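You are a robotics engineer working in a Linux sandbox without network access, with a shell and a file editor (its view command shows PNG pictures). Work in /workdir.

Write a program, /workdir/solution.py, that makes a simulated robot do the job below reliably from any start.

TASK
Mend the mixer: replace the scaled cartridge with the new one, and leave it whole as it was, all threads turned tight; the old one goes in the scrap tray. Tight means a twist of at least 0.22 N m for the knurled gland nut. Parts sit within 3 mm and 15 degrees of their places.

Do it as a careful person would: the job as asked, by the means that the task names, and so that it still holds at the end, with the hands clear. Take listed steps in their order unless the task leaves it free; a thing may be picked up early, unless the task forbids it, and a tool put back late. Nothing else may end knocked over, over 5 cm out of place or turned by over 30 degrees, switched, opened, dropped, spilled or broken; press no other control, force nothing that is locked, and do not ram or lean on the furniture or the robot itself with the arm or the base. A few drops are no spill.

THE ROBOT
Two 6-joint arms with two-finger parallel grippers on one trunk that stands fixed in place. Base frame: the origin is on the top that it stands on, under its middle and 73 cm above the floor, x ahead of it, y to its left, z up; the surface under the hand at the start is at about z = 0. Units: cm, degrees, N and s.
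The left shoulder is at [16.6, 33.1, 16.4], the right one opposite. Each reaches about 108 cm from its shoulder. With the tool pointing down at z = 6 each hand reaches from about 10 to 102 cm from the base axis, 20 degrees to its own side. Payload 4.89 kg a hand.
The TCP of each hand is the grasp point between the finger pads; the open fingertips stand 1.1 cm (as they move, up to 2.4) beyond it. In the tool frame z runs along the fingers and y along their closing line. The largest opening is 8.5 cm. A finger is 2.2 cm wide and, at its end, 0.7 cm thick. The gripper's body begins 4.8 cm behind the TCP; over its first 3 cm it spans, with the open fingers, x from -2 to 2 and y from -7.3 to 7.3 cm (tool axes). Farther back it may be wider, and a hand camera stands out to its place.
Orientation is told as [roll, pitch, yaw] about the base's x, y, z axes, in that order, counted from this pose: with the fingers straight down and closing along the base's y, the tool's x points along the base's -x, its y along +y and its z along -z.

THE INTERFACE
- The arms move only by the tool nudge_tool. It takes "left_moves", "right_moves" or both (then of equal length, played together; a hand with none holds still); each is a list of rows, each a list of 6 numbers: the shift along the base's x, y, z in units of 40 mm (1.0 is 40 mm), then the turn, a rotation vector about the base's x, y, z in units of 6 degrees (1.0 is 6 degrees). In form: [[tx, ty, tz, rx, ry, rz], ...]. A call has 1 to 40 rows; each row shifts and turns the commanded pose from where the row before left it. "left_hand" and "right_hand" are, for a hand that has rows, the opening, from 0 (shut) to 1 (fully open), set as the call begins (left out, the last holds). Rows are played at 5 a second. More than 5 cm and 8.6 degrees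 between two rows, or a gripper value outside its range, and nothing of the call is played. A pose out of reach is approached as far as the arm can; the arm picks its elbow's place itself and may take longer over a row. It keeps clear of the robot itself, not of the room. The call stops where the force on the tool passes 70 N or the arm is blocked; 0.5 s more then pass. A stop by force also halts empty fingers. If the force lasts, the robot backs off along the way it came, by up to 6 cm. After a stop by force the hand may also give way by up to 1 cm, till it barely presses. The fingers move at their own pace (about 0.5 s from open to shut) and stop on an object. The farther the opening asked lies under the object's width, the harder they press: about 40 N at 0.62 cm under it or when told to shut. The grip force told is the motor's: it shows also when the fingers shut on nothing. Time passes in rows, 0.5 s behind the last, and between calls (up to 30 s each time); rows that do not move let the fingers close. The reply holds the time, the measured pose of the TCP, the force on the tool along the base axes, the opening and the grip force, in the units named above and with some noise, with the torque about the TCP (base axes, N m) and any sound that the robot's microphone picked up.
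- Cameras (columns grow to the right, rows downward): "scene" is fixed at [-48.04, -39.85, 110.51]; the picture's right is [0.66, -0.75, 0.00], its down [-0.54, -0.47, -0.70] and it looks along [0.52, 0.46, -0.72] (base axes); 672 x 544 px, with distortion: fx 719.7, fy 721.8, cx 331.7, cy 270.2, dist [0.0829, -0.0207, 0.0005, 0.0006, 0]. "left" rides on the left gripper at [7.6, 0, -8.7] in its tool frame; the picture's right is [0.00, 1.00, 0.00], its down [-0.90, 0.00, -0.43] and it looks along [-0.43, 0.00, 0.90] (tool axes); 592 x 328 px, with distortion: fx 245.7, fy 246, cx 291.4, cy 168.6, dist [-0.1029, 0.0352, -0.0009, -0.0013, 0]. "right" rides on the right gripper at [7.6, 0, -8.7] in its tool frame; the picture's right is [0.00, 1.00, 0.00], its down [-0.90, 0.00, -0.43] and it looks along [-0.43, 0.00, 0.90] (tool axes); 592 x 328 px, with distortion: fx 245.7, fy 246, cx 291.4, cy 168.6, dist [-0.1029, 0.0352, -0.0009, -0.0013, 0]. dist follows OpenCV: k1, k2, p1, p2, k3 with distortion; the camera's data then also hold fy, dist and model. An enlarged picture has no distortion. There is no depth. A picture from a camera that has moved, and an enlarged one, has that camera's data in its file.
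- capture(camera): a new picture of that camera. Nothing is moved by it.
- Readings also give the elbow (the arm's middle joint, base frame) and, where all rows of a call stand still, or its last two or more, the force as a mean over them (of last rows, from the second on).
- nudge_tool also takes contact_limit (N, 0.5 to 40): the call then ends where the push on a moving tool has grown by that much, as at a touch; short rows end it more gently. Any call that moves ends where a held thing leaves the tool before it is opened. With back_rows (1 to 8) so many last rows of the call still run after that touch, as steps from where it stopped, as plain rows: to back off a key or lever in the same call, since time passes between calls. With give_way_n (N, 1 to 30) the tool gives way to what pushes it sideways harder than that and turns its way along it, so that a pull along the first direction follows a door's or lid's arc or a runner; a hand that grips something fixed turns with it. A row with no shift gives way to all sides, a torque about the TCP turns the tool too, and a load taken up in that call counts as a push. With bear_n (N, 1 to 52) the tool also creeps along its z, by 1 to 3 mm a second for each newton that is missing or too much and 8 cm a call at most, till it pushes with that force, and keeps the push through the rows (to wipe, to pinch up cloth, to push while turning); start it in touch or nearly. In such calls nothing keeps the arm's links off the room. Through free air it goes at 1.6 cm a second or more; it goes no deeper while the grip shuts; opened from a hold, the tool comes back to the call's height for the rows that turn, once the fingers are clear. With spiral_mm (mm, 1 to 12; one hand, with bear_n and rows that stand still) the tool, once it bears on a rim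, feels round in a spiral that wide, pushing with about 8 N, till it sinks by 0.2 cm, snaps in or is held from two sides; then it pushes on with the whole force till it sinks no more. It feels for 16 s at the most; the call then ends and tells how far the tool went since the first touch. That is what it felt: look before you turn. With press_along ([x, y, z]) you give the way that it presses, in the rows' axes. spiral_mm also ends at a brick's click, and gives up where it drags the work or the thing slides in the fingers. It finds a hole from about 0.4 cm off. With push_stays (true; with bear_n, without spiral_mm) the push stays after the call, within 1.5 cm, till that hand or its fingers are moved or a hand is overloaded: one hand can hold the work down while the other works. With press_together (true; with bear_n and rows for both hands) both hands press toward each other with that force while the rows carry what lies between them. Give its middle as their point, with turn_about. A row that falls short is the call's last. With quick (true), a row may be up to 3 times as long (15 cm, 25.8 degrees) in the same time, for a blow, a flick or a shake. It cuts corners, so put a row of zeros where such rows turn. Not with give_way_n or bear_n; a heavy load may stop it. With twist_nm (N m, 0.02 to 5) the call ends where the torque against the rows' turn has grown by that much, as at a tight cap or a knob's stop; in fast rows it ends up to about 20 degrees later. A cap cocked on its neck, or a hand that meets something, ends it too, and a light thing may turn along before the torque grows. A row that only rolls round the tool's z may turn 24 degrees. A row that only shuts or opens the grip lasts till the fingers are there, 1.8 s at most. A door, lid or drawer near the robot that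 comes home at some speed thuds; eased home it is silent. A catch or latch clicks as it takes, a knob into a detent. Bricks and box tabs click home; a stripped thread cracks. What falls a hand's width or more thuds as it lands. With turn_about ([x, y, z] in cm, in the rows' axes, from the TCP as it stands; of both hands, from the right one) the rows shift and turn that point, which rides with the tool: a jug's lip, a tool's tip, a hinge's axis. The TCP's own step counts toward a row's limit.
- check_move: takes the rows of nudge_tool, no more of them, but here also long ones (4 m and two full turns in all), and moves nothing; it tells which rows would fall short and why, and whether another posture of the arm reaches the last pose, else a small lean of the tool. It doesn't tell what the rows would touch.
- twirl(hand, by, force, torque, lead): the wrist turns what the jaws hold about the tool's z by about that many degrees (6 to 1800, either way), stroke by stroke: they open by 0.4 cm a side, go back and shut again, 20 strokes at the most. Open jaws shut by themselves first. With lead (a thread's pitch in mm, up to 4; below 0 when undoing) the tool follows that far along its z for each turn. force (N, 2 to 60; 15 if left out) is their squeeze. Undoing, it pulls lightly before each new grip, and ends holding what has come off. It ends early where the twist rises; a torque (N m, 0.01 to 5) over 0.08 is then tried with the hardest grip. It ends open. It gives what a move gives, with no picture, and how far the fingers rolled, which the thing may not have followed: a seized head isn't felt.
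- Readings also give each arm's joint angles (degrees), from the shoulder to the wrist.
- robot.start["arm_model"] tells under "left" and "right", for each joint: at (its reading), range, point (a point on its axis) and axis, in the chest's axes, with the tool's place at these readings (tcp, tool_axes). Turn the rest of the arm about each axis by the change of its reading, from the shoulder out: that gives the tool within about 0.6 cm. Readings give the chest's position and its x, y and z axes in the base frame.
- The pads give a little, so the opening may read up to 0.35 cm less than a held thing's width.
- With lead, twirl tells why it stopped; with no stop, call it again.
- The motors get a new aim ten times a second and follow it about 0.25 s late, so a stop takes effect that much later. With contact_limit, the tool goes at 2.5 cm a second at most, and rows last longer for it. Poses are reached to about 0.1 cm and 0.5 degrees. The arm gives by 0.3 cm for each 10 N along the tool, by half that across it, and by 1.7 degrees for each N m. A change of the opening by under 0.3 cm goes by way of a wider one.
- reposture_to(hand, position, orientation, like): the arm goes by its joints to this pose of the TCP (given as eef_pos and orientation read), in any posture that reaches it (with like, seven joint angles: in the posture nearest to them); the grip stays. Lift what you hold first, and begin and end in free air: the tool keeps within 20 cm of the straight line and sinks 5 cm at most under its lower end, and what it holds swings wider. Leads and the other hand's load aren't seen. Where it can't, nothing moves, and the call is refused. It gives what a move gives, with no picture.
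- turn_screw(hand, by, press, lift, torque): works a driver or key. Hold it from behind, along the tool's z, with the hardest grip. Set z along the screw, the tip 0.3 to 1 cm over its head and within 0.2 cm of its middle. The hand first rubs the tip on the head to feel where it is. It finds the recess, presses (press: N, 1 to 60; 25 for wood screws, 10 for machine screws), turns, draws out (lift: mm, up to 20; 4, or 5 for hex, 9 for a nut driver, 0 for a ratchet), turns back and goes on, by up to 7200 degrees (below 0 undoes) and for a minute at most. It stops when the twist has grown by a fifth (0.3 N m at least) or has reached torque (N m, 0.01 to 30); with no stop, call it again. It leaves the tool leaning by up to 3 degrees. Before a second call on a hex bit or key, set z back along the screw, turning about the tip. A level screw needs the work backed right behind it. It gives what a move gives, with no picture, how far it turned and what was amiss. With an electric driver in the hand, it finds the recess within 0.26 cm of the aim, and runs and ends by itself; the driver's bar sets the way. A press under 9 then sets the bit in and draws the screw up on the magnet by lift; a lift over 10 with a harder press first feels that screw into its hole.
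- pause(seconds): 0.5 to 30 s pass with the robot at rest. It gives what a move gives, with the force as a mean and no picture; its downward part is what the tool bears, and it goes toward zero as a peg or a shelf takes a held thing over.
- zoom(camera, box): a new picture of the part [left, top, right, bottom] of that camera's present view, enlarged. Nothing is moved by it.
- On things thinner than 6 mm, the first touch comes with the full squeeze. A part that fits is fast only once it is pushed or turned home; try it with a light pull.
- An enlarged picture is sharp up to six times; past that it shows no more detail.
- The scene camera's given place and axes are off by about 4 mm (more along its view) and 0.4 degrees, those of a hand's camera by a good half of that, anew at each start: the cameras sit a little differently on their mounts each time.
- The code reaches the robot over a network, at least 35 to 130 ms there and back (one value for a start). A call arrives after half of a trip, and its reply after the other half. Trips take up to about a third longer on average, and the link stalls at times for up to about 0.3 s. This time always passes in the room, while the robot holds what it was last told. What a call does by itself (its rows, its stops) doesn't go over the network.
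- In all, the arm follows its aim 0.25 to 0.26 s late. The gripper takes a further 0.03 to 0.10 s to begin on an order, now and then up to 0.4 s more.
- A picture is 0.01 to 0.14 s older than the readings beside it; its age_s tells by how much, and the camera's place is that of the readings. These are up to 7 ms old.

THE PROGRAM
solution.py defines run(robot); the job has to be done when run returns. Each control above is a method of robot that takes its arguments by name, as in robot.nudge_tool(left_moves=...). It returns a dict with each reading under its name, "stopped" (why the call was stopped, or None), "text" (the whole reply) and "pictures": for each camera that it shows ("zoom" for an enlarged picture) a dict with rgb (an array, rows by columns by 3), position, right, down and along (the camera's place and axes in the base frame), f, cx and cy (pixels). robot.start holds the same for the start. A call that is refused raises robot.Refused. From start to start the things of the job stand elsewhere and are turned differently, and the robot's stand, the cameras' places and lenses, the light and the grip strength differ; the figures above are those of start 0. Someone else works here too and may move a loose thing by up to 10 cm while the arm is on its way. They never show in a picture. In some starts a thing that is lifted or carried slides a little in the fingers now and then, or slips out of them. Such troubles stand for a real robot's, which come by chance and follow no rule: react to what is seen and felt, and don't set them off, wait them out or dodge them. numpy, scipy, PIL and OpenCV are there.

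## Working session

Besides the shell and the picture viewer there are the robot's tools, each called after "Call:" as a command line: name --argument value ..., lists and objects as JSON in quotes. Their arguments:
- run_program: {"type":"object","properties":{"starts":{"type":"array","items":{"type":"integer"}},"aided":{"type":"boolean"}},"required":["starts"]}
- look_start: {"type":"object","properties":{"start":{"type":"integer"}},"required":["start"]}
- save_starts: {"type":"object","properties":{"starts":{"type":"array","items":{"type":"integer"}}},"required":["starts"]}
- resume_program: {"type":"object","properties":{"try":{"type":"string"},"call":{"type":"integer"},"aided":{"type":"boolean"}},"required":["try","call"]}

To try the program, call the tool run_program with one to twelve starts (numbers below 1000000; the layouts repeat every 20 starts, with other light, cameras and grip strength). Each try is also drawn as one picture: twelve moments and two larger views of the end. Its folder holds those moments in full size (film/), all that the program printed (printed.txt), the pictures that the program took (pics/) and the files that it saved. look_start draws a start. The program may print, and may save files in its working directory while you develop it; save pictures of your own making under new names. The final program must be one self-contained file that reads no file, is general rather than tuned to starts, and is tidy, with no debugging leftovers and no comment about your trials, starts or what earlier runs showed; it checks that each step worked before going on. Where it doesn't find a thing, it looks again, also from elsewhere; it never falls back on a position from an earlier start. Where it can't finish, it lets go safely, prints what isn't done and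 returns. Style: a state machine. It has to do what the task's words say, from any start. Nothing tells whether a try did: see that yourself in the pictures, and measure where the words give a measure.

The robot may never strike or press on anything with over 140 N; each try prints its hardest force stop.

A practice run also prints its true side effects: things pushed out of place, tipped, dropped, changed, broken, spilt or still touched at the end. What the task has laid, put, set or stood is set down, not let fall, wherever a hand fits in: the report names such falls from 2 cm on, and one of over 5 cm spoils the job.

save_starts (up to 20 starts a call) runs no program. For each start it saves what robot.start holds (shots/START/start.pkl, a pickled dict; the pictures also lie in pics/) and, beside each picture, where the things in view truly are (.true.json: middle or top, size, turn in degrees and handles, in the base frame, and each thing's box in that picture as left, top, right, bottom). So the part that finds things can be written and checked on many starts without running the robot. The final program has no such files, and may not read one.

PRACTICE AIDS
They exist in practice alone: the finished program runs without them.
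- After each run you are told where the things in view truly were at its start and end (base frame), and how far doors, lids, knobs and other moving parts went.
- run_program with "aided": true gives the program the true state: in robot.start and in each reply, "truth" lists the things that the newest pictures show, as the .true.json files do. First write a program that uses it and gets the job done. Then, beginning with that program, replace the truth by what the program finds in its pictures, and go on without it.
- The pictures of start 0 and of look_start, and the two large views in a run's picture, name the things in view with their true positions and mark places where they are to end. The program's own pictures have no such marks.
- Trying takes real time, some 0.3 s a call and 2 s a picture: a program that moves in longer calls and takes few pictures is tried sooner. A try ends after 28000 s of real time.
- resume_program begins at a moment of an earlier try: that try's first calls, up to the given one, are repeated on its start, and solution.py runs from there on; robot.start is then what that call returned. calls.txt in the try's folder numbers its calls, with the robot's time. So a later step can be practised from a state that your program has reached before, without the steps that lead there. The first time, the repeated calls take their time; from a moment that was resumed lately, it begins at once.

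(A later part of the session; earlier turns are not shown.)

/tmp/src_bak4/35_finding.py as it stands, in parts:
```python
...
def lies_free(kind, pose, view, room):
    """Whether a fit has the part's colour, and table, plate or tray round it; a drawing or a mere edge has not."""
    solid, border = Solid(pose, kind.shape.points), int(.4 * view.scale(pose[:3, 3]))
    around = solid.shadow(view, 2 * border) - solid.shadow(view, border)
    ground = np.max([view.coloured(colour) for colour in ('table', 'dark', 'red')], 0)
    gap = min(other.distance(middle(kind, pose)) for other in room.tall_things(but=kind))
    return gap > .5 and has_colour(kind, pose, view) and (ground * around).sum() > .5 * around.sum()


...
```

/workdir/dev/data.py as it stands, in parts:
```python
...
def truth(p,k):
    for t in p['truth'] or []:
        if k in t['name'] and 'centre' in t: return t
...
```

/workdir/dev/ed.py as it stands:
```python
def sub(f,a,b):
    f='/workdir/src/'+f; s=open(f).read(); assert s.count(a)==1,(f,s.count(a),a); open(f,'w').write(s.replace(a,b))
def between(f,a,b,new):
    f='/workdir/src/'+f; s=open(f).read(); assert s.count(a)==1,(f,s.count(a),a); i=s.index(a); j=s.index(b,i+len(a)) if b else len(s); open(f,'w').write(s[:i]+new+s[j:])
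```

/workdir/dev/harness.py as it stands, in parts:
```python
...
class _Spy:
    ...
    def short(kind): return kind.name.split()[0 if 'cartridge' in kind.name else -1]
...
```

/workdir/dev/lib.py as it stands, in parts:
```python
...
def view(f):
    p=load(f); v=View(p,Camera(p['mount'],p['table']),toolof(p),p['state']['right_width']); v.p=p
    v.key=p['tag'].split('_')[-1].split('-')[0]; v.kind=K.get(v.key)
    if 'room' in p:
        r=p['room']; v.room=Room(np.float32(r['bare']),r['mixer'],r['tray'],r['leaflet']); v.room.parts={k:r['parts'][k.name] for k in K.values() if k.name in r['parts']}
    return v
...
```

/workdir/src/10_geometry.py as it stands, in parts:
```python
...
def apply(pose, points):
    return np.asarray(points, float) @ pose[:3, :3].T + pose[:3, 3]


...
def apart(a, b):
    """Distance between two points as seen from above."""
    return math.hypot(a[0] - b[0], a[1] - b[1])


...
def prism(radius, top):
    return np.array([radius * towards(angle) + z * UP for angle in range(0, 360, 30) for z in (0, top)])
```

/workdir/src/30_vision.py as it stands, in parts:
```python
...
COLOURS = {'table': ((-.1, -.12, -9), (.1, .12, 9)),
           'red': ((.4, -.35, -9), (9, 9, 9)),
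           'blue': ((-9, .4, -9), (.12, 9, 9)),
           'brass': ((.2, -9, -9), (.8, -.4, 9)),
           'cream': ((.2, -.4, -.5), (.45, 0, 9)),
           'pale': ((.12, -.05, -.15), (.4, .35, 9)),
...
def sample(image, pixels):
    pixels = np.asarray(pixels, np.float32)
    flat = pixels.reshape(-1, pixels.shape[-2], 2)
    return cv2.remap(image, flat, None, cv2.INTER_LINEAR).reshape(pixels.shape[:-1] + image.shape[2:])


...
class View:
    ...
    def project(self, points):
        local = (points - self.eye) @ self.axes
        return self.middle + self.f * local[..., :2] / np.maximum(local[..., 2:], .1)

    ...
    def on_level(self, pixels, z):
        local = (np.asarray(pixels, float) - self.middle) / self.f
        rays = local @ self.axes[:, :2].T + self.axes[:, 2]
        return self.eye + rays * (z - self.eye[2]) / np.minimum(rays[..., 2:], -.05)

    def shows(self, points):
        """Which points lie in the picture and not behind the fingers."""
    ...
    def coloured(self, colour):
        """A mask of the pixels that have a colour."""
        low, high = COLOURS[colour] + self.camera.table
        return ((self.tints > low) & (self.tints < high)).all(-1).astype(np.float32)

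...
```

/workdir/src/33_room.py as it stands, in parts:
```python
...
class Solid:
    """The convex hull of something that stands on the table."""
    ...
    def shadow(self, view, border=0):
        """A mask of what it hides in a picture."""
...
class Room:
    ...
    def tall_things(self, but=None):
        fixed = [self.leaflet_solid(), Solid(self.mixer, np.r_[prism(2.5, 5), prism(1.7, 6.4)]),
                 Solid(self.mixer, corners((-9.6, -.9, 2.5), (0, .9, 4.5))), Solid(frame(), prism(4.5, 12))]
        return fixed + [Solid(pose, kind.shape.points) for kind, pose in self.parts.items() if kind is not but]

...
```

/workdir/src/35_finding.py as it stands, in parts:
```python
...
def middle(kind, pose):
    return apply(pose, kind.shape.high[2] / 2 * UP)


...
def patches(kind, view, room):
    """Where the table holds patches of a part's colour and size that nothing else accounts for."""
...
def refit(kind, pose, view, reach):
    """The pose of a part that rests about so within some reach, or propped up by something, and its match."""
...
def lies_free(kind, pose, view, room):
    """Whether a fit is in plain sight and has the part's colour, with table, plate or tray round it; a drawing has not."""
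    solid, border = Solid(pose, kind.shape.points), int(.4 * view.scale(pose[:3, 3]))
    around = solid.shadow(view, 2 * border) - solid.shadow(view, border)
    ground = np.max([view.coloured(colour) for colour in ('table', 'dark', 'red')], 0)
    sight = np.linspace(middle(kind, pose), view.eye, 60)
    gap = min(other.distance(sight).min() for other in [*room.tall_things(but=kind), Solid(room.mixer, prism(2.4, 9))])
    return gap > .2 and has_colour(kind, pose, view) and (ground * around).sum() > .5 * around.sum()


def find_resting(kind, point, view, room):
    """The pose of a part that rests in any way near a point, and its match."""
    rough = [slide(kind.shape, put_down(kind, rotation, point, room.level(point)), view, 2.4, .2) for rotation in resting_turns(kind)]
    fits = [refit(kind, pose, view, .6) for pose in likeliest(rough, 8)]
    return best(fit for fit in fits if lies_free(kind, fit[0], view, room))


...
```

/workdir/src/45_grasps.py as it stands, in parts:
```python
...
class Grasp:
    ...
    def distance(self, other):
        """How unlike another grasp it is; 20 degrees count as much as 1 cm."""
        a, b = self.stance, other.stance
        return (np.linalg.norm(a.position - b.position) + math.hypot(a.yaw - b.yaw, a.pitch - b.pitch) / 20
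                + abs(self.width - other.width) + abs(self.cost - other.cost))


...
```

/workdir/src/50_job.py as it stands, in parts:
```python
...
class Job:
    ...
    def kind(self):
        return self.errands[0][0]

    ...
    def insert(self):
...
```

```bash
cd /workdir; cat src/10_geometry.py src/20_shapes.py src/33_room.py
```

```text
"""Mend the mixer: strip it, change its cartridge and build it up again.

Lengths are in cm, angles in degrees, poses are 4 x 4 matrices in the base frame.
"""
import itertools
import math
import re
from collections import Counter
from dataclasses import dataclass, replace
from enum import Enum
from functools import cached_property

import cv2
import numpy as np
from scipy.optimize import least_squares
from scipy.spatial.transform import Rotation

UP = np.array([0., 0., 1.])


# ---------------------------------------------------------------- geometry

def turn(axes, *angles):
    return Rotation.from_euler(axes, angles if len(angles) > 1 else angles[0], degrees=True).as_matrix()


def frame(position=(0, 0, 0), rotation=np.eye(3)):
    pose = np.eye(4)
    pose[:3, :3], pose[:3, 3] = rotation, position
    return pose


def apply(pose, points):
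    return np.asarray(points, float) @ pose[:3, :3].T + pose[:3, 3]


def inverse(pose):
    return np.linalg.inv(pose)


def unit(vectors):
    vectors = np.asarray(vectors, float)
    return vectors / (np.linalg.norm(vectors, axis=-1, keepdims=True) + 1e-12)


def wrap(angle, period=360.):
    return (angle + period / 2) % period - period / 2


def bearing(vector):
    return math.degrees(math.atan2(vector[1], vector[0]))


def towards(angle):
    return np.array([math.cos(math.radians(angle)), math.sin(math.radians(angle)), 0.])


def angle_between(a, b):
    return math.degrees(math.acos(np.clip(unit(a) @ unit(b), -1, 1)))


def at_height(point, z):
    return np.array([point[0], point[1], z], float)


def apart(a, b):
    """Distance between two points as seen from above."""
    return math.hypot(a[0] - b[0], a[1] - b[1])


def grid(xs, ys):
    x, y = np.meshgrid(xs, ys, indexing='ij')
    return np.stack([x, y, np.zeros(x.shape)], -1)


def corners(low, high):
    return np.array(list(itertools.product(*zip(low, high))), float)


def prism(radius, top):
    return np.array([radius * towards(angle) + z * UP for angle in range(0, 360, 30) for z in (0, top)])


# ---------------------------------------------------------------- shapes

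class Shape:
    """A turned body with blocks on it, which knows the edges that a camera sees of it.

    profile: (radius, height) corners, anticlockwise; blocks: (middle, size) pairs;
    marks: (radius, height) of circles painted on faces that look up.
    """
    CELL, FACETS, SPACING = .02, 60, .15

    def __init__(self, profile=(), blocks=(), marks=()):
        self.profile = np.array(profile, float).reshape(-1, 2)
        self.blocks = [(np.array(middle, float), np.array(size, float) / 2) for middle, size in blocks]
        edges = [*self._turned_edges(), *self._block_edges(), *(self._circle(mark, (0, 1), (0, 1), True) for mark in marks)]
        self.points, self.tangents, self.left, self.right, self.sharp = (np.concatenate(column) for column in zip(*edges))
        self.low, self.high = self.points.min(0), self.points.max(0)
        self.section = np.zeros((600, 200), np.uint8)
        if len(self.profile):
            cv2.fillPoly(self.section, [np.int32(self.profile / self.CELL + (0, 10))], 1)
            self.section = cv2.erode(self.section, np.ones((5, 5)))

    def _revolve(self, vector, shift=0.):
        angles = (np.arange(self.FACETS) + shift) * 2 * np.pi / self.FACETS
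        return np.c_[vector[0] * np.cos(angles), vector[0] * np.sin(angles), np.full(self.FACETS, vector[1])]

    def _circle(self, corner, left, right, sharp):
        along = self._revolve(corner, .5) - self._revolve(corner, -.5)
        return self._revolve(corner), along, self._revolve(left), self._revolve(right), np.full(self.FACETS, sharp)

    def _turned_edges(self):
        sides = np.roll(self.profile, -1, 0) - self.profile
        normals = unit(sides[:, ::-1] * (1, -1))
        for i, (corner, side, normal) in enumerate(zip(self.profile, sides, normals)):
            if corner[0] > 0:
                yield self._circle(corner, normals[i - 1], normal, normals[i - 1] @ normal < .75)
            if abs(normal[0]) > .5 and corner[0] > 0:
                count = math.ceil(np.linalg.norm(side) / self.SPACING)
                for k in range(count):
                    yield (self._revolve(corner + side * (k + .5) / count), self._revolve(side / count),
                           self._revolve(normal, -.5), self._revolve(normal, .5), np.zeros(self.FACETS, bool))

    def _block_edges(self):
        for middle, half in self.blocks:
            for a, b, c in (np.roll(np.eye(3), k, 0) for k in range(3)):
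                count = int(np.clip(2 * (half @ a) / self.SPACING, 2, 40))
                steps = (2 * np.arange(count)[:, None] + 1) / count - 1
                for left, right in ((b, c), (b, -c), (-b, c), (-b, -c)):
                    yield (middle + half * (steps * a + left + right),
                           *(np.tile(v, (count, 1)) for v in (2 * half * a / count, left, right)), np.ones(count, bool))

    def holds(self, points):
        rows = np.clip(points[..., 2] / self.CELL + 10, 0, len(self.section) - 1).astype(int)
        columns = np.minimum(np.hypot(points[..., 0], points[..., 1]) / self.CELL, self.section.shape[1] - 1).astype(int)
        inside = self.section[rows, columns] > 0
        for middle, half in self.blocks:
            inside |= (np.abs(points - middle) < half - 2 * self.CELL).all(-1)
        return inside

    def hides(self, pose, points, eye, depth=6.):
        """Which points have this shape within some depth before them, as seen from the eye."""
        local = inverse(pose)
        points, eye = apply(local, points), apply(local, eye)
        steps = depth * np.linspace(0, 1, 36)[:, None] ** 1.6
        return self.holds(points[:, None] + steps * unit(eye - points)[:, None]).any(1)

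    def outline(self, pose, eye):
        """Points and tangents of the edges seen from the eye."""
        sight = apply(inverse(pose), eye) - self.points
        left, right = (sight * self.left).sum(1) > 0, (sight * self.right).sum(1) > 0
        chosen = (left != right) | (self.sharp & left)
        points, tangents = apply(pose, self.points[chosen]), self.tangents[chosen] @ pose[:3, :3].T
        seen = ~self.hides(pose, points, eye)
        return points[seen], tangents[seen]


def shoulder(radius, top, rounding):
    """The corners of a rounded upper rim."""
    return [(radius - rounding * (1 - math.cos(a)), top - rounding * (1 - math.sin(a))) for a in np.linspace(0, np.pi / 2, 5)]


def disc(radius):
    return Shape(marks=[(radius, 0)])


@dataclass(frozen=True)
class Kind:
    """What is known of a part. Its own frame has the origin on the axis at its foot, and z up the axis."""
    name: str
    shape: Shape
    colour: str
    seat: float         # height of its foot in the mixer
    hold: float         # height of the TCP over its foot when it is held
    width: float        # the opening that holds it
    period: int         # it looks the same after this turn about its axis; 0: after any
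    rests: tuple        # the other ways in which it can lie on a level, as tilt and turn about its axis
    grips: tuple        # how it is taken when it lies: the point between the pads, their line (None: across) and the opening


BODY = Shape([(1.27, .8), (2.4, .8), (2.4, 5), (1.6, 5), (1.6, 6.3), (1.27, 6.3)])
CARTRIDGE = Shape([(0, 0), (1.24, 0), (1.24, 3.17), (.77, 3.17), (.77, 5.05), (0, 5.05)],
                  [((0, 0, 5.7), (.56, .85, 1.4)), ((0, 0, 1.81), (.49, 3.08, .58))])
NEW = Kind('new cartridge', CARTRIDGE, 'blue', seat=4., hold=5.9, width=1.6, period=180,
           rests=((90, 0), (90, 45), (90, -45), (105, 0)), grips=(((0, 0, 4.6), None, 1.6), ((0, 0, 1.2), None, 2.75)))
OLD = replace(NEW, name='scaled cartridge', colour='cream')
RING = Kind('pressure ring', Shape([(.85, 0), (1.48, 0), (1.48, .76), (.85, .76)]),
            'pale', seat=7.2, hold=2.45, width=2.9, period=0, rests=((90, 0),), grips=(((0, 0, .38), None, 2.9), ((0, 0, .6), None, 2.9)))
NUT = Kind('gland nut', Shape([(1.7, 0), (2.03, 0), (2.03, 2.85), (1.89, 2.99), (.89, 2.99), (.89, 2.72), (1.7, 2.72)]),
           'brass', seat=5.4, hold=3.05, width=4.05, period=0, rests=((90, 0), (180, 0)), grips=(((0, 0, 1.6), None, 4.05),))
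DOME = Kind('dome', Shape([(2.13, 0), (2.39, 0), *shoulder(2.39, 3.9, .56), (.94, 3.9), (.94, 3.6), (1.7, 3.6), (2.13, 3.1)]),
            'pale', seat=5., hold=3.5, width=4.7, period=0, rests=NUT.rests, grips=(((0, 0, 1.9), None, 4.7),))
LEVER = Kind('lever', Shape([(0, 0), (1.29, 0), *shoulder(1.29, 2.11, .17), (0, 2.11)],
                            [((-3.1, 0, 1.65), (4.1, 1.4, .4))], [(.47, 2.14)]),
             'pale', seat=9., hold=2.55, width=2.6, period=360, rests=((90, 97), (90, -97), (180, 0), (90, 0)),
             grips=(((0, 0, 1.55), (0, 1, 0), 2.6), ((-1.93, 0, 1.55), (1, 0, 0), 6.45), ((-1.93, 0, 1.05), (1, 0, 0), 6.45)))


# ---------------------------------------------------------------- the room

PLATE, TRAY, LEAFLET = (10., 14., .8), (12., 10., 2.5), (19.3, 42., 26.5)
TRAY_FLOOR = .4
CELL = .5
MAP = grid(np.arange(-5, 72, CELL), np.arange(-55, 58, CELL))


class Solid:
    """The convex hull of something that stands on the table."""
    WAYS = np.array([turn('ZY', around, -up)[:, 0] for around in range(0, 360, 15) for up in (0, 20, 45, 70, 90)])

    def __init__(self, pose, points):
        self.points = apply(pose, points)
        self.ways = self.WAYS @ turn('z', bearing(pose[:3, 0])).T
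        self.extent = (self.points @ self.ways.T).max(0)

    def distance(self, points):
        return (points @ self.ways.T - self.extent).max(-1)

    def shadow(self, view, border=0):
        """A mask of what it hides in a picture."""
        mask = np.zeros(view.size[::-1], np.uint8)
        pixels = view.project(self.points[(self.points - view.eye) @ view.axes[:, 2] > 1])
        if len(pixels):
            cv2.fillConvexPoly(mask, cv2.convexHull(np.int32(pixels)), 1)
        return cv2.dilate(mask, np.ones((2 * border + 1,) * 2))


def block(size):
    return corners((-size[0] / 2, -size[1] / 2, 0), (size[0] / 2, size[1] / 2, size[2]))


def beyond(pose, size, points):
    """How far points lie outside a rectangle on the table; below 0 inside it."""
    return (np.abs(apply(inverse(pose), points)) - np.divide(size, 2))[..., :2].max(-1)


class Room:
    """Where things were last seen, and where the table is bare."""

    def __init__(self, bare, mixer, tray, leaflet):
        self.bare, self.mixer, self.tray, self.leaflet = bare, mixer, tray, leaflet
        self.parts = {}
        far_edge = MAP[bare.sum(1) > 20, 0, 0].max()
        self.wall = Solid(frame((far_edge + 50, 0, 0)), block((100, 300, 200)))

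    def seat(self, kind):
        return self.mixer @ frame(kind.seat * UP)

    def on_mixer(self, pose):
        return apart(pose[:3, 3], self.mixer[:3, 3]) < 2.5 and pose[2, 3] > 3.4

    def in_tray(self, point):
        return beyond(self.tray, TRAY, point) < -.3

    def level(self, point):
        """The height at which something rests there."""
        return PLATE[2] if beyond(self.mixer, PLATE, point) < 0 else TRAY_FLOOR if self.in_tray(point) else 0.

    def rule_out(self, point):
        """Notes that the table is not bare round a point."""
        self.bare[np.linalg.norm(MAP - at_height(point, 0), axis=-1) < 3] = 0

    def leaflet_solid(self):
        tent = block(LEAFLET)
        tent[tent[:, 2] > 0, 0] = 0
        return Solid(self.leaflet, tent)

    def tall_things(self, but=None):
        fixed = [self.leaflet_solid(), Solid(self.mixer, np.r_[prism(2.5, 5), prism(1.7, 6.4)]),
                 Solid(self.mixer, corners((-9.6, -.9, 2.5), (0, .9, 4.5))), Solid(frame(), prism(4.5, 12))]
        return fixed + [Solid(pose, kind.shape.points) for kind, pose in self.parts.items() if kind is not but]

    def things(self, but=None):
        rim = [Solid(self.tray, corners(low, (6, 5, TRAY[2])) * flip)
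               for low in ((5.6, -5, 0), (-6, 4.6, 0)) for flip in ((1, 1, 1), (-1, -1, 1))]
        return [*self.tall_things(but), *rim, Solid(self.mixer, block(PLATE)), self.wall]
```

```bash
cd /workdir; cat src/40_arm.py src/45_grasps.py; cat dev/t5.py; cat dev/lib.py; cat dev/build.sh
```

```text
# ---------------------------------------------------------------- the arms

WIDEST = 8.5
FINGERS_DOWN = np.diag([-1., 1., -1.])
ARM_LENGTH, WRIST_LENGTH, WRIST_OFFSET = 81.7, 24.2, 13.3
LEAN = 30               # how far the hand may lean any way; further only along the arm, and away from its camera
GIVE = .04              # how far the arm gives along the tool for each N


class Slipped(Exception):
    """The part has left the fingers."""


class Stuck(Exception):
    """The job can't go on."""


@dataclass(frozen=True, eq=False)
class Stance:
    """A pose of the tool. The yaw is not wrapped, as the wrist can't turn for ever; the pitch lifts the camera's side."""
    position: np.ndarray
    yaw: float = 0.
    pitch: float = 0.

    @cached_property
    def pose(self):
        return frame(self.position, turn('ZY', self.yaw, self.pitch) @ FINGERS_DOWN)

    @property
    def height(self):
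        return self.position[2]

    def at(self, height):
        return Stance(at_height(self.position, height), self.yaw, self.pitch)

    def raised(self, by):
        return self.at(self.height + by)

    def above(self, height):
        return self.at(max(self.height, height))

    def turned_to(self, yaw):
        return Stance(self.position, yaw, self.pitch)

    def eased(self):
        return Stance(self.position, self.yaw, min(self.pitch, LEAN))

    def way_through(self, goals, step, angle):
        """The stances on the straight lines from goal to goal, at most a step and an angle apart."""
        marks = [np.r_[stance.position, stance.yaw, stance.pitch] for stance in (self, *goals)]
        way = []
        for start, end in zip(marks, marks[1:]):
            count = math.ceil(max(np.linalg.norm((end - start)[:3]) / step, np.linalg.norm((end - start)[3:]) / angle))
            way += [Stance(values[:3], *values[3:]) for values in np.linspace(start, end, count + 1)[1:]]
        return way or [self]


def rows_through(poses):
    return [[*((b - a)[:3, 3] / 4).tolist(), *(Rotation.from_matrix((b @ inverse(a))[:3, :3]).as_rotvec(degrees=True) / 6).tolist()]
            for a, b in zip(poses, poses[1:])]


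class Arm:
    """One arm: its last readings, and the pose that it was last told to take."""
    STILL = [0.] * 6

    def __init__(self, robot, side):
        self.robot, self.side, self.sign = robot, side, 1 if side == 'right' else -1
        self.shoulder = np.add(robot.start['chest position'], robot.start['arm_model'][side]['point'][0])
        self.base = at_height(self.shoulder, 0)
        self.camera = Camera(HAND_CAMERA)
        self.sounds = []
        self._read(robot.start)
        self._aim_here()

    def _read(self, reply):
        self.position = np.array(reply[f'{self.side}_eef_pos'], float)
        self.pose = frame(self.position, turn('xyz', *reply[f'{self.side}_orientation']) @ FINGERS_DOWN)
        self.opening, self.squeeze = reply[f'{self.side}_width'], reply[f'{self.side}_gripper_force']
        self.force, self.torque = np.array(reply[f'{self.side}_contact_force']), reply[f'{self.side}_ft_torque']
        self.joints = reply[f'{self.side}_joint angles']
        self.sounds += re.findall(r'\b(?:snap|pop|crack)\b', ' '.join(re.findall(r'heard:.*', reply['text'])))

    def _aim_here(self):
        about = self.sign * (self.joints[0] - self.joints[6])
        yaw = about + wrap(bearing(self.pose[:3, 1]) - 90 - about)
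        self.aim = self.pose @ frame(-GIVE * (self.force @ self.pose[:3, 2]) * UP)
        self.stance = Stance(self.aim[:3, 3], yaw, math.degrees(math.asin(self.pose[2, 0])))

    def _call(self, control, **arguments):
        """Runs a control of the robot, and tells why it stopped early, if it did."""
        reply = control(**arguments)
        self._read(reply)
        stop = reply['stopped']
        if stop:
            self._aim_here()
            if 'left the tool' in stop:
                raise Slipped
            if not {'contact_limit', 'twist_nm', 'bear_n'} & set(arguments):
                raise Stuck(f'the arm was stopped: {stop}')
        return stop

    def _nudge(self, rows, opening=None, **options):
        if opening is not None:
            options[f'{self.side}_hand'] = min(opening / WIDEST, 1.)
        return self._call(self.robot.nudge_tool, **{f'{self.side}_moves': rows}, **options)

    def heading(self, stance):
        """The way that the arm points; it is also the yaw at which the wrist's turn is in the middle of its range."""
        span = apply(stance.pose, -WRIST_LENGTH * UP) - self.base
        return bearing(span) - self.sign * math.degrees(math.asin(min(1, WRIST_OFFSET / math.hypot(*span[:2]))))

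    def unwound(self, stance):
        heading = self.heading(stance)
        return stance.turned_to(heading + wrap(stance.yaw - heading))

    def balls(self, stance, opening):
        """The fingers, gripper, camera and wrist as balls: their middles and radii. The last is the forearm's end."""
        tip, half = fingertip(opening), opening / 2
        fingers = [(x, half + .35, tip - .4, .4) for x in (-.7, 0, .7)] + [(x, half + .4, tip - 1.3, .6) for x in (-.5, .5)]
        fingers += [(0, half + .8, tip - 3, 1.2), (0, half + 1.4, -3, 1.6), (0, max(half + 1, 3), -6.3, 2.2)]
        body = [(0, 0, -7, 2.5), (0, 0, -12, 4.3), (0, 0, -18, 4.5), (0, 0, -WRIST_LENGTH, 5.5), (7.5, 0, -10, 3)]
        local = np.r_[fingers, np.multiply(fingers, (1, -1, 1, 1)), body]
        aside = self.sign * towards(self.heading(stance) - 90)
        bend = apply(stance.pose, -WRIST_LENGTH * UP) + 10 * self.sign * unit(np.cross(stance.pose[:3, 2], aside))
        return np.r_[apply(stance.pose, local[:, :3]), bend + np.outer((0, 6, 16, WRIST_OFFSET), aside)], np.r_[local[:, 3], [5.5] * 4]

    def allows(self, stance):
        """Whether arm and wrist reach so far, with the bulk of the hand above the table and clear of the forearm."""
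        middles, radii = self.balls(stance, WIDEST)
        heading = self.heading(stance)
        return (np.linalg.norm(middles[-1] - self.shoulder) < ARM_LENGTH - 1 and abs(stance.yaw - heading) < 166
                and abs(stance.pose[:3, 2] @ towards(heading + 90)) < .55 and (middles[:, 2] - radii)[radii > 2].min() > 1)

    def _rows(self, goals, step, angle):
        return rows_through([self.aim] + [stance.pose for stance in self.stance.way_through(goals, step, angle)])

    def reaches(self, *goals):
        return 'every row is in reach' in self.robot.check_move(**{f'{self.side}_moves': self._rows(goals, 15, 30)})['text']

    def move(self, goal, step=4., via=(), **options):
        """Moves straight to a stance, by at most a step in each row. Tells why it stopped early, if it did."""
        rows = self._rows([*via, goal], step, 7)
        for first in range(0, len(rows), 40):
            if stop := self._nudge(rows[first:first + 40], **options):
                return stop
        miss = self.position - goal.position
        if np.linalg.norm(miss) > 3:
            self._aim_here()
            raise Stuck('a place is out of reach')
        trust = 0 if np.linalg.norm(self.force) > 4 else 1 if np.linalg.norm(miss) > .3 + .2 * step else .4 if step < 1 else 0
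        self.stance = Stance(goal.position + trust * miss, goal.yaw, goal.pitch)
        self.aim = self.stance.pose

    def roll(self, by, **options):
        """Turns the upright tool about its axis, anticlockwise from above."""
        count = math.ceil(abs(by) / 20 + 1e-6)
        stop = self._nudge([[0, 0, 0, 0, 0, by / count / 6]] * count, **options)
        if not stop:
            self.stance = self.stance.turned_to(self.stance.yaw + by)
            self.aim = frame(self.aim[:3, 3], turn('z', by) @ self.aim[:3, :3])
        return stop

    def set_opening(self, opening):
        self._nudge([self.STILL], opening)

    def bear(self, force, rows=(STILL,) * 3, **options):
        """Pushes along the tool with a force."""
        self._nudge(list(rows), bear_n=force, **options)
        self._aim_here()

    def wait(self, seconds):
        self._call(self.robot.pause, seconds=seconds)

    def mean_twist(self):
        """The torque that resists a clockwise turn; single readings shake too much."""
        torques = [self.torque[2]]
        for _ in range(5):
            self.wait(.5)
            torques.append(self.torque[2])
        return np.mean(torques)

    def look(self):
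        return View(self.robot.capture(camera=self.side)['pictures'][self.side], self.camera, self.pose, self.opening)

    def look_at(self, point, reach):
        """An enlarged picture of all within some reach of a point."""
        lens = self.robot.start['pictures'][self.side]
        size = np.array(lens['rgb'].shape[1::-1])
        x, y, depth = apply(inverse(self.pose @ self.camera.mount), point)
        slope = np.clip(np.array([x, y]) / max(depth, 1), -1.5, 1.5)
        square = slope @ slope
        pixel = (lens['cx'], lens['cy']) + lens['f'] * slope * (1 + lens['dist'][0] * square + lens['dist'][1] * square ** 2)
        half = size * np.clip(reach * lens['f'] / max(depth, 1) / size[1], .08, .5)
        pixel = np.clip(pixel, half, size - half)
        picture = self.robot.zoom(camera=self.side, box=[int(v) for v in (*(pixel - half), *(pixel + half))])['pictures']['zoom']
        return View(picture, self.camera, self.pose, self.opening)


# ---------------------------------------------------------------- grasps

YAWS = sorted(range(-165, 181, 15), key=abs)
DETOUR = 1.             # the cost of a grasp that only moves a part to a better place


@dataclass(frozen=True, eq=False)
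class Grasp:
    """A way to take a part."""
    stance: Stance
    width: float
    resting: np.ndarray     # how the part is turned when it is set down, for a hand without yaw
    cost: float
    direct: bool = False    # whether it holds the part as is needed to fit it

    @property
    def opening(self):
        return min(self.width + 2, WIDEST)

    def distance(self, other):
        """How unlike another grasp it is; 20 degrees count as much as 1 cm."""
        a, b = self.stance, other.stance
        return (np.linalg.norm(a.position - b.position) + math.hypot(a.yaw - b.yaw, a.pitch - b.pitch) / 20
                + abs(self.width - other.width) + abs(self.cost - other.cost))


def upright(pose):
    return pose[2, 2] > .97


def direct_grasps(kind, pose):
    """From straight above; the lever only with its arm between the fingers."""
    facing = bearing(pose[:3, 0])
    for rank, yaw in enumerate(np.add(facing, (0, 15, -15, 180)) if kind is LEVER else YAWS):
        yield Grasp(Stance(apply(pose, kind.hold * UP), yaw), kind.width, turn('z', facing - yaw), .01 * rank, direct=True)


def pinches(kind, pose):
    """Where fingers that close along a level line hold a part: the point between them, the hand's yaw and the width."""
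    axis, length = pose[:3, 2], kind.shape.high[2]
    for point, line, width in (*kind.grips, (length / 2 * UP, UP, length)):
        if line is None:
            yaws = [bearing(axis)] if abs(axis[2]) < .97 else range(0, 180, 30)
        else:
            line = pose[:3, :3] @ line
            yaws = [bearing(line) + 90] if abs(line[2]) < .3 else []
        yield from ((point, yaw + flip, width) for yaw in yaws for flip in (0, 180))


def righting(kind, rotation):
    """The swing about y that stands a part up, or lays it on its side if it is upside down; 0 if there is none."""
    x, y, z = rotation[:, 2]
    swing = math.degrees(math.atan2(-x, z))
    if upright(rotation) or abs(y) > .3:
        return 0
    if abs(swing) > 135:
        return 0 if kind is LEVER and abs(rotation[1, 0]) < .9 else (swing - 90) % 360
    # The ring is too low for a hand that leans far: it is set down aslant, and settles by itself.
    return min(swing, 2 * LEAN) if kind is RING else swing


def grip_depth(kind, rotation, point, pitch):
    """How far fingers with that pitch can reach past a point of a resting part and still clear the table."""
    height = apply(put_down(kind, rotation, np.zeros(3), 0), point)[2]
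    return min((height - .1 - 1.1 * abs(math.sin(math.radians(pitch)))) / math.cos(math.radians(pitch)), 1.2)


def other_grasps(kind, pose):
    """Those that help a fallen part to its feet, and those that only move a part."""
    for rank, (point, yaw, width) in enumerate(pinches(kind, pose)):
        rotation = turn('z', -yaw) @ pose[:3, :3]
        ways = [(lean * LEAN, 0, DETOUR + .2 * abs(lean)) for lean in (0, .5, -.5, 1, -1)]
        if swing := righting(kind, rotation):
            ways.append((np.clip(-swing, -LEAN, 45), swing, 0))
        for pitch, swing, cost in ways:
            resting = turn('y', swing) @ rotation
            depth = min(grip_depth(kind, rotation, point, pitch), grip_depth(kind, resting, point, pitch + swing))
            if depth > .2 and -LEAN <= pitch + swing < 80:
                position = apply(Stance(apply(pose, point), yaw, pitch).pose, (depth - fingertip(width)) * UP)
                if kind is LEVER and swing and pose[2, 2] < -.9:
                    position += .5 * towards(yaw)       # only a pad's low corner meets the arm of an overturned lever
                yield Grasp(Stance(position, yaw, pitch), width, resting, cost + .01 * rank)


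from lib import *
import time
for f,pose0,s0,err0 in pickle.load(open('fits.pkl','rb')):
    if err0<1.2 and 'new' in f: continue
    if s0<.47: continue
    v=view(f); pt=middle(v.kind,pose0)
    pose,s=find_resting(v.kind,pt,v,v.room); t=truth(v.p,v.key)
    if pose is None: print(short(f)[4:],'%.2f err %.1f -> none'%(s0,err0)); continue
    c=apply(pose,(v.kind.shape.low+v.kind.shape.high)/2); err=np.linalg.norm(c-t['centre']) if t else 99
    print(short(f)[4:],'%.2f err %.1f -> %.2f err %.1f tilt %.0f'%(s0,err0,s,err,angle_between(pose[:3,2],UP)))
import sys,glob; sys.path.insert(0,'/workdir/dev')
from data import *
for _f in sorted(glob.glob('/workdir/src/[1-5]*.py')): exec(compile(open(_f).read(),_f,'exec'))
np.set_printoptions(precision=2,suppress=True,linewidth=200)
K=dict(new=NEW,scaled=OLD,ring=RING,nut=NUT,dome=DOME,lever=LEVER)
def toolof(p):
    st=p['state']; return frame(st['right_eef_pos'],turn('xyz',*st['right_orientation'])@np.diag([-1.,1,-1]))
def view(f):
    p=load(f); v=View(p,Camera(p['mount'],p['table']),toolof(p),p['state']['right_width']); v.p=p
    v.key=p['tag'].split('_')[-1].split('-')[0]; v.kind=K.get(v.key)
    if 'room' in p:
        r=p['room']; v.room=Room(np.float32(r['bare']),r['mixer'],r['tray'],r['leaflet']); v.room.parts={k:r['parts'][k.name] for k in K.values() if k.name in r['parts']}
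    return v
def draw(v,shape,pose,im=None,col=(255,0,255),k=2):
    if im is None: im=cv2.resize(v.rgb,None,fx=k,fy=k,interpolation=cv2.INTER_CUBIC)
    k=im.shape[1]/v.rgb.shape[1]
    for u in v.outline(shape,pose)[1]: cv2.circle(im,tuple(np.int32(((u+.5)*k-.5)*16)),14,col,-1,cv2.LINE_AA,4)
    return im
def crop(v,im,pose,half=3.5,z=1.5):
    k=im.shape[1]/v.rgb.shape[1]; c=apply(pose,(0,0,z)); u=v.project(c)*k; r=int(half*v.scale(c)*k)
    return cv2.getRectSubPix(im,(2*r,2*r),tuple(map(float,u)))
#!/bin/bash
# build.sh [final | dev | drop FILE]
cd /workdir
cat src/*.py > solution.py
if [ "$1" = drop ]; then cat $2 >> solution.py; fi
if [ "$1" != final ]; then cat dev/harness.py >> solution.py; fi
python3 -c "import ast;ast.parse(open('solution.py').read())" && python3 -m pyflakes solution.py 2>/dev/null; wc -l solution.py
```

```bash
cd /workdir; cat > /tmp/e.py <<'EOF'
import sys; sys.path.insert(0,'/workdir/dev')
from ed import *
sub('35_finding.py','''    """Whether a fit is in plain sight and has the part's colour, with table, plate or tray round it; a drawing has not."""''','''    """Whether a fit has the part's colour, and table, plate or tray round it; a drawing or a mere edge has not."""''')
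sub('35_finding.py','''    sight = np.linspace(middle(kind, pose), view.eye, 60)
    gap = min(other.distance(sight).min() for other in [*room.tall_things(but=kind), Solid(room.mixer, prism(2.4, 9))])
    return gap > .2 and''','''    gap = min(other.distance(middle(kind, pose)) for other in room.tall_things(but=kind))
    return gap > .5 and''')
EOF
python3 /tmp/e.py; diff /tmp/src_bak4/35_finding.py src/35_finding.py; ls runs/030_start232 | head -30; ls runs/030_start232/*.pkl | wc -l; ls runs/030_start232/*.pkl | tail -30; cat dev/data.py; cat /tmp/t5_before.txt | head -80
```

```text
123a124,127
> def likeliest(fits, count):
>     return [pose for pose, _ in sorted(fits, key=lambda fit: -fit[1])[:count]]
> 
> 
155c159
<     fits = [refit(kind, pose, view, .6) for pose, _ in sorted(rough, key=lambda fit: -fit[1])[:8]]
---
>     fits = [refit(kind, pose, view, .6) for pose in likeliest(rough, 8)]
165,166c169,171
<     fits = [(pose, match(kind.shape, pose, view, body))]
<     if fits[0][1] < SURE:
---
>     home = pose[2, 3] < kind.seat + .6
>     fits = [(pose, match(kind.shape, pose, view, body) - (0 if home else DOUBT))]
>     if fits[0][1] < SURE or not home:
177c182
<     for pose, _ in sorted(rough, key=lambda fit: -fit[1])[:5]:
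---
>     for pose in [room.parts[kind], *likeliest(rough, 5)]:
011_survey_new-tab.pkl
014_survey_new-tab.pkl
017_survey_new-tab.pkl
020_survey_new-tab.pkl
023_survey_new-tab.pkl
026_measure_new-tab.pkl
029_measure_new-tab.pkl
033_measure_new-tab.pkl
037_measure_new-tab.pkl
040_measure_new-tab.pkl
043_search_new-tab.pkl
044_search_new-tab.pkl
047_approach_lever-tab.pkl
049_approach_lever-tab.pkl
055_lift_lever-tab.pkl
059_set_down_lever-tab.pkl
060_set_down_lever-tab.pkl
066_check_lever-tab.pkl
071_approach_dome-tab.pkl
073_approach_dome-tab.pkl
079_lift_dome-tab.pkl
083_set_down_dome-tab.pkl
084_set_down_dome-tab.pkl
090_check_dome-tab.pkl
095_approach_nut-tab.pkl
097_approach_nut-tab.pkl
127_lift_nut-tab.pkl
131_set_down_nut-tab.pkl
132_set_down_nut-tab.pkl
138_check_nut-tab.pkl
136
runs/030_start232/690_lift_dome-mix.pkl
runs/030_start232/693_insert_dome-mix.pkl
runs/030_start232/695_insert_dome-mix.pkl
runs/030_start232/698_insert_dome-mix.pkl
runs/030_start232/703_check_dome-mix.pkl
runs/030_start232/708_approach_lever-mix.pkl
runs/030_start232/710_approach_lever-mix.pkl
runs/030_start232/716_lift_lever-mix.pkl
runs/030_start232/719_insert_lever-mix.pkl
runs/030_start232/721_insert_lever-mix.pkl
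runs/030_start232/729_search_lever-mix.pkl
runs/030_start232/730_search_lever-mix.pkl
runs/030_start232/731_search_lever-mix.pkl
runs/030_start232/734_search_lever-mix.pkl
runs/030_start232/735_search_lever-mix.pkl
runs/030_start232/736_search_lever-mix.pkl
runs/030_start232/745_approach_lever-mix.pkl
runs/030_start232/747_approach_lever-mix.pkl
runs/030_start232/753_lift_lever-mix.pkl
runs/030_start232/757_set_down_lever-mix.pkl
runs/030_start232/758_set_down_lever-mix.pkl
runs/030_start232/767_search_lever-mix.pkl
runs/030_start232/768_search_lever-mix.pkl
runs/030_start232/769_search_lever-mix.pkl
runs/030_start232/773_approach_lever-mix.pkl
runs/030_start232/775_approach_lever-mix.pkl
runs/030_start232/781_lift_lever-mix.pkl
runs/030_start232/785_set_down_lever-mix.pkl
runs/030_start232/786_set_down_lever-mix.pkl
runs/030_start232/792_check_lever-mix.pkl
import pickle,glob,cv2,numpy as np,os
def load(f):
    p=pickle.load(open(f,'rb'))
    if p['rgb'].ndim<3: p['rgb']=cv2.imdecode(p['rgb'],1)
    p['file']=f
    return p
def truth(p,k):
    for t in p['truth'] or []:
        if k in t['name'] and 'centre' in t: return t
def mont(ims,cols=4,W=480,H=266,out='/workdir/pics/a.png',names=None):
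    o=[]
    for i,im in enumerate(ims):
        s=min(W/im.shape[1],H/im.shape[0]); im=cv2.resize(im,None,fx=s,fy=s,interpolation=cv2.INTER_AREA if s<1 else cv2.INTER_CUBIC)
        if im.ndim==2: im=np.dstack([im]*3)
        c=np.zeros((H,W,3),np.uint8); c[:im.shape[0],:im.shape[1]]=im[:H,:W,::-1]
        if names: cv2.putText(c,names[i],(4,14),0,.45,(0,255,255),1)
        o.append(c)
    while len(o)%cols: o.append(o[0]*0)
    cv2.imwrite(out,np.vstack([np.hstack(o[i:i+cols]) for i in range(0,len(o),cols)]))
def short(f): return f.split('/')[-2].replace('_start',':')+'/'+os.path.basename(f)[:-4]
if __name__=='__main__':
    import sys
    fs=[f for a in sys.argv[1:] for f in sorted(glob.glob('/workdir/runs/'+a+'.pkl'))]
    mont([load(f)['rgb'] for f in fs],int(os.environ.get('C',4)),int(os.environ.get('W',480)),int(os.environ.get('H',266)),names=[short(f) for f in fs])
1/065_search_lever-tab 0.87 err 0.2 -> 0.87 err 0.2 tilt 87
1/066_search_lever-tab 0.85 err 0.1 -> 0.85 err 0.1 tilt 88
1/1138_search_nut-tab 0.93 err 0.1 -> 0.93 err 0.1 tilt 90
1/1951_search_ring-tab 0.49 err 99.0 -> none
1/1967_search_ring-tab 0.57 err 99.0 -> none
10/071_search_lever-tab 0.56 err 22.4 -> none
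10/072_search_lever-tab 0.56 err 0.2 -> 0.56 err 0.2 tilt 0
10/084_search_lever-tab 0.64 err 24.0 -> none
10/085_search_lever-tab 0.60 err 3.7 -> none
10/095_search_lever-tab 0.64 err 27.0 -> none
10/096_search_lever-tab 0.53 err 0.2 -> 0.53 err 0.2 tilt 0
10/103_search_lever-tab 0.60 err 23.9 -> 0.46 err 23.6 tilt 77
10/104_search_lever-tab 0.51 err 46.0 -> none
10/105_search_lever-tab 0.72 err 31.3 -> none
10/117_search_lever-tab 0.72 err 0.2 -> 0.72 err 0.2 tilt 0
10/118_search_lever-tab 0.70 err 0.3 -> 0.70 err 0.3 tilt 0
10/119_search_lever-tab 0.56 err 19.9 -> none
10/141_search_dome-tab 0.76 err 0.1 -> 0.76 err 0.1 tilt 180
10/467_search_ring-mix 0.58 err 1.6 -> 0.78 err 0.2 tilt 90
10/523_search_ring-mix 0.62 err 1.7 -> 0.78 err 0.2 tilt 90
10/543_search_ring-mix 0.62 err 1.6 -> 0.79 err 0.2 tilt 90
10/603_search_ring-mix 0.58 err 1.8 -> 0.77 err 0.3 tilt 90
10/623_search_ring-mix 0.50 err 1.9 -> 0.71 err 0.3 tilt 90
10/642_search_ring-mix 0.52 err 11.6 -> none
10/663_search_ring-mix 0.53 err 1.6 -> 0.76 err 0.2 tilt 90
10/684_search_ring-mix 0.58 err 1.7 -> 0.76 err 0.3 tilt 90
10/704_search_ring-mix 0.56 err 1.8 -> 0.75 err 0.4 tilt 90
13/135_search_nut-tab 0.84 err 0.0 -> 0.84 err 0.0 tilt 0
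13/473_search_dome-mix 0.85 err 0.1 -> 0.85 err 0.1 tilt 0
2/064_search_lever-tab 0.77 err 0.2 -> 0.77 err 0.2 tilt 180
2/080_search_lever-tab 0.84 err 0.1 -> 0.84 err 0.1 tilt 180
2/081_search_lever-tab 0.84 err 0.1 -> 0.84 err 0.1 tilt 180
2/082_search_lever-tab 0.55 err 36.9 -> none
2/220_search_nut-tab 0.88 err 0.1 -> 0.88 err 0.1 tilt 0
2/241_search_ring-tab 0.91 err 0.1 -> 0.91 err 0.1 tilt 0
2/468_search_lever-mix 0.73 err 0.2 -> 0.73 err 0.2 tilt 89
4/138_search_nut-tab 0.85 err 0.0 -> 0.85 err 0.0 tilt 0
4/159_search_ring-tab 0.88 err 0.0 -> 0.88 err 0.0 tilt 0
4/181_search_scaled-tra 0.72 err 0.1 -> 0.71 err 0.1 tilt 89
4/392_search_dome-mix 0.86 err 0.1 -> 0.86 err 0.1 tilt 0
4/410_search_dome-mix 0.82 err 0.1 -> 0.82 err 0.1 tilt 0
4/428_search_dome-mix 0.75 err 0.1 -> 0.75 err 0.1 tilt 180
4/429_search_dome-mix 0.76 err 0.1 -> 0.76 err 0.1 tilt 180
4/1063_search_lever-mix 0.69 err 0.1 -> 0.69 err 0.1 tilt 0
6/065_search_lever-tab 0.64 err 2.6 -> 0.64 err 2.6 tilt 180
6/109_search_lever-tab 0.60 err 98.0 -> none
6/128_search_lever-tab 0.52 err 102.7 -> none
6/129_search_lever-tab 0.54 err 40.6 -> none
6/142_search_lever-tab 0.54 err 27.7 -> 0.55 err 29.8 tilt 95
6/151_search_lever-tab 0.52 err 25.2 -> 0.52 err 25.2 tilt 84
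6/164_search_lever-tab 0.47 err 25.3 -> 0.46 err 25.3 tilt 76
6/174_search_lever-tab 0.55 err 94.6 -> none
6/194_search_lever-tab 0.64 err 99.1 -> none
6/210_search_lever-tab 0.56 err 37.4 -> none
6/211_search_lever-tab 0.54 err 26.3 -> 0.57 err 25.8 tilt 119
6/230_search_lever-tab 0.50 err 39.7 -> none
6/231_search_lever-tab 0.55 err 42.3 -> none
6/232_search_lever-tab 0.51 err 44.1 -> none
6/233_search_lever-tab 0.56 err 47.8 -> none
6/249_search_lever-tab 0.51 err 97.0 -> none
9/088_search_dome-tab 0.62 err 0.1 -> 0.62 err 0.1 tilt 0
9/272_search_nut-mix 0.83 err 0.0 -> 0.83 err 0.0 tilt 0
```

```bash
cd /workdir/dev; ls ../runs/030_start232/6[0-8]*search*; cat > /tmp/t.py <<'EOF'
import sys; sys.path.insert(0,'/workdir/dev')
from lib import *
for f in sorted(glob.glob('/workdir/runs/030_start232/6[1-6]*search_dome*.pkl')):
    v=view(f); room=v.room
    pts=list(patches(v.kind,v,room))
    print(short(f),[np.round(p,1) for p in pts])
    if v.f>300:
        pt=v.on_level(v.size/2,1.5)
        pose,s=find_resting(v.kind,pt,v,room)
        if pose is not None:
            ins=Solid(pose,v.kind.shape.points).shadow(v)
            fr=lambda m:(m*ins).sum()/ins.sum()
            print('   ',s,pose[:3,3],'pale',fr(v.coloured('pale')),'dark',fr(v.coloured('dark')),'both',fr(v.coloured('pale')*v.coloured('dark')), np.median((v.tints-v.camera.table)[ins>0],0))
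EOF
python3 /tmp/t.py
```

```text
../runs/030_start232/620_search_dome-mix.pkl
../runs/030_start232/621_search_dome-mix.pkl
../runs/030_start232/634_search_dome-mix.pkl
../runs/030_start232/635_search_dome-mix.pkl
../runs/030_start232/658_search_dome-mix.pkl
../runs/030_start232/659_search_dome-mix.pkl
../runs/030_start232/677_search_dome-mix.pkl
../runs/030_start232/678_search_dome-mix.pkl
030:232/620_search_dome-mix [array([30.1,  9.1,  1.5])]
030:232/621_search_dome-mix [array([31.8, 10.4,  1.5]), array([29.7, 18.6,  1.5])]
    0.6790969812638623 [31.38  8.24  2.97] pale 0.9356759394826745 dark 0.23265007320644215 both 0.19102000976085895 [ 0.16  0.17 -0.02]
030:232/634_search_dome-mix [array([30.2,  9.1,  1.5])]
030:232/635_search_dome-mix [array([32.1, 10.1,  1.5])]
    0.676117516956579 [31.86  7.81  3.14] pale 0.9177912007882448 dark 0.4557254851561496 both 0.3837553013751446 [ 0.16  0.17 -0.04]
030:232/658_search_dome-mix [array([30.3,  9.2,  1.5])]
030:232/659_search_dome-mix [array([32.2, 10.6,  1.5]), array([30. , 18.1,  1.5])]
    0.5313058445129982 [32.08  8.26  3.13] pale 0.9744406268331518 dark 0.09071482443643678 both 0.0705606301852007 [0.17 0.17 0.02]
```

```bash
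cd /workdir/dev; cat > /tmp/t.py <<'EOF'
import sys; sys.path.insert(0,'/workdir/dev')
from lib import *
import random
fs=[f for k in ('dome','lever','ring') for f in glob.glob('/workdir/runs/02[5-9]_*/*check_%s-tab.pkl'%k)+glob.glob('/workdir/runs/030_*/*check_%s-tab.pkl'%k)]
res={}
for f in fs:
    v=view(f); room=v.room
    pose=room.parts.get(v.kind)
    if pose is None: continue
    pose,s=refit(v.kind,pose,v,1.)
    if s<.6: continue
    ins=Solid(pose,v.kind.shape.points).shadow(v)
    t=(v.tints-v.camera.table)[ins>0]
    res.setdefault(v.key,[]).append(np.r_[np.median(t,0),np.percentile(t[:,2],80),t[:,2].std()])
for k,r in res.items():
    r=np.array(r); print(k,len(r)); print(np.percentile(r,[0,5,50,95,100],axis=0))
r=[]
for f in glob.glob('/workdir/runs/02[5-9]_*/*measure*.pkl')+glob.glob('/workdir/runs/030_*/*measure*.pkl'):
    v=view(f); room=v.room
    pts=apply(room.mixer,[(x,y,.8) for x in np.arange(-4,4.1,.5) for y in (-5,-4.5,4.5,5)])
    pts=pts[v.shows(pts)]
    if len(pts)<20: continue
    t=sample(v.tints,v.project(pts))-v.camera.table
    r.append(np.r_[np.median(t,0),np.percentile(t[:,2],80)])
print('plate',len(r)); print(np.percentile(r,[0,5,50,75,95,100],axis=0))
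EOF
python3 /tmp/t.py
```

```text
dome 56
[[-0.05  0.03 -0.1   0.32  0.46]
 [ 0.16  0.04 -0.    0.41  0.46]
 [ 0.19  0.05  0.14  0.54  0.53]
 [ 0.2   0.06  0.27  0.64  0.64]
 [ 0.2   0.07  0.31  0.67  0.65]]
lever 57
[[ 0.13  0.04 -0.21  0.21  0.31]
 [ 0.16  0.05 -0.14  0.25  0.33]
 [ 0.19  0.06  0.    0.38  0.37]
 [ 0.2   0.07  0.1   0.53  0.4 ]
 [ 0.2   0.08  0.28  0.77  0.45]]
ring 56
[[-0.09  0.05  0.49  0.59  0.38]
 [ 0.16  0.05  0.58  0.65  0.49]
 [ 0.19  0.07  0.71  0.79  0.55]
 [ 0.21  0.1   0.83  0.91  0.64]
 [ 0.22  0.34  0.86  0.94  0.69]]
plate 300
[[ 0.13  0.12 -0.39 -0.34]
 [ 0.14  0.14 -0.27 -0.2 ]
 [ 0.16  0.17 -0.13 -0.  ]
 [ 0.16  0.17 -0.05  0.11]
 [ 0.18  0.17  0.07  0.31]
 [ 0.18  0.18  0.23  0.53]]
```

```bash
cd /workdir/dev; cat > /tmp/t.py <<'EOF'
import sys; sys.path.insert(0,'/workdir/dev')
from lib import *
from multiprocessing import Pool
fs=[f for k in ('dome','lever','ring') for r in ('02[2-9]','030') for f in glob.glob('/workdir/runs/%s_*/*search_%s-*.pkl'%(r,k))+glob.glob('/workdir/runs/%s_*/*check_%s-tab.pkl'%(r,k))]
print(len(fs))
def one(f):
    v=view(f)
    if not hasattr(v,'room'): return None
    room=v.room
    t=truth(v.p,v.key)
    if t is None: return None
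    c=np.array(t['centre'])
    if c[2]>4 or not v.shows(c[None])[0]: return None
    out=[]
    for hi in (.35,.14,.12,.11):
        COLOURS['pale']=((.12,-.05,-.15),(.4,hi,9))
        pts=list(patches(v.kind,v,room))
        out.append((min([apart(p,c) for p in pts],default=99)<2.4,len(pts)))
    return f,v.key,v.f>300,out
with Pool(8) as p: R=[r for r in p.map(one,fs) if r]
for k in ('dome','lever','ring'):
  for z in (False,True):
    a=np.array([r[3] for r in R if r[1]==k and r[2]==z],float)
    print(k,z,len(a),a.mean(0).T)
EOF
nproc; time python3 /tmp/t.py
```

```text
2
1719
dome False 24 [[0.83 0.83 0.83 0.83]
 [1.33 1.04 1.04 1.08]]
dome True 80 [[1.   1.   1.   1.  ]
 [1.26 1.05 1.06 1.05]]
lever False 101 [[0.87 0.78 0.72 0.69]
 [1.94 1.38 1.31 1.26]]
lever True 162 [[0.99 0.89 0.87 0.86]
 [1.38 1.   1.   0.99]]
ring False 72 [[0.92 0.92 0.92 0.92]
 [1.68 1.33 1.28 1.28]]
ring True 121 [[0.98 0.96 0.93 0.93]
 [1.09 0.98 0.93 0.93]]
real	1m49.495s
user	3m10.322s
sys	0m6.365s
```

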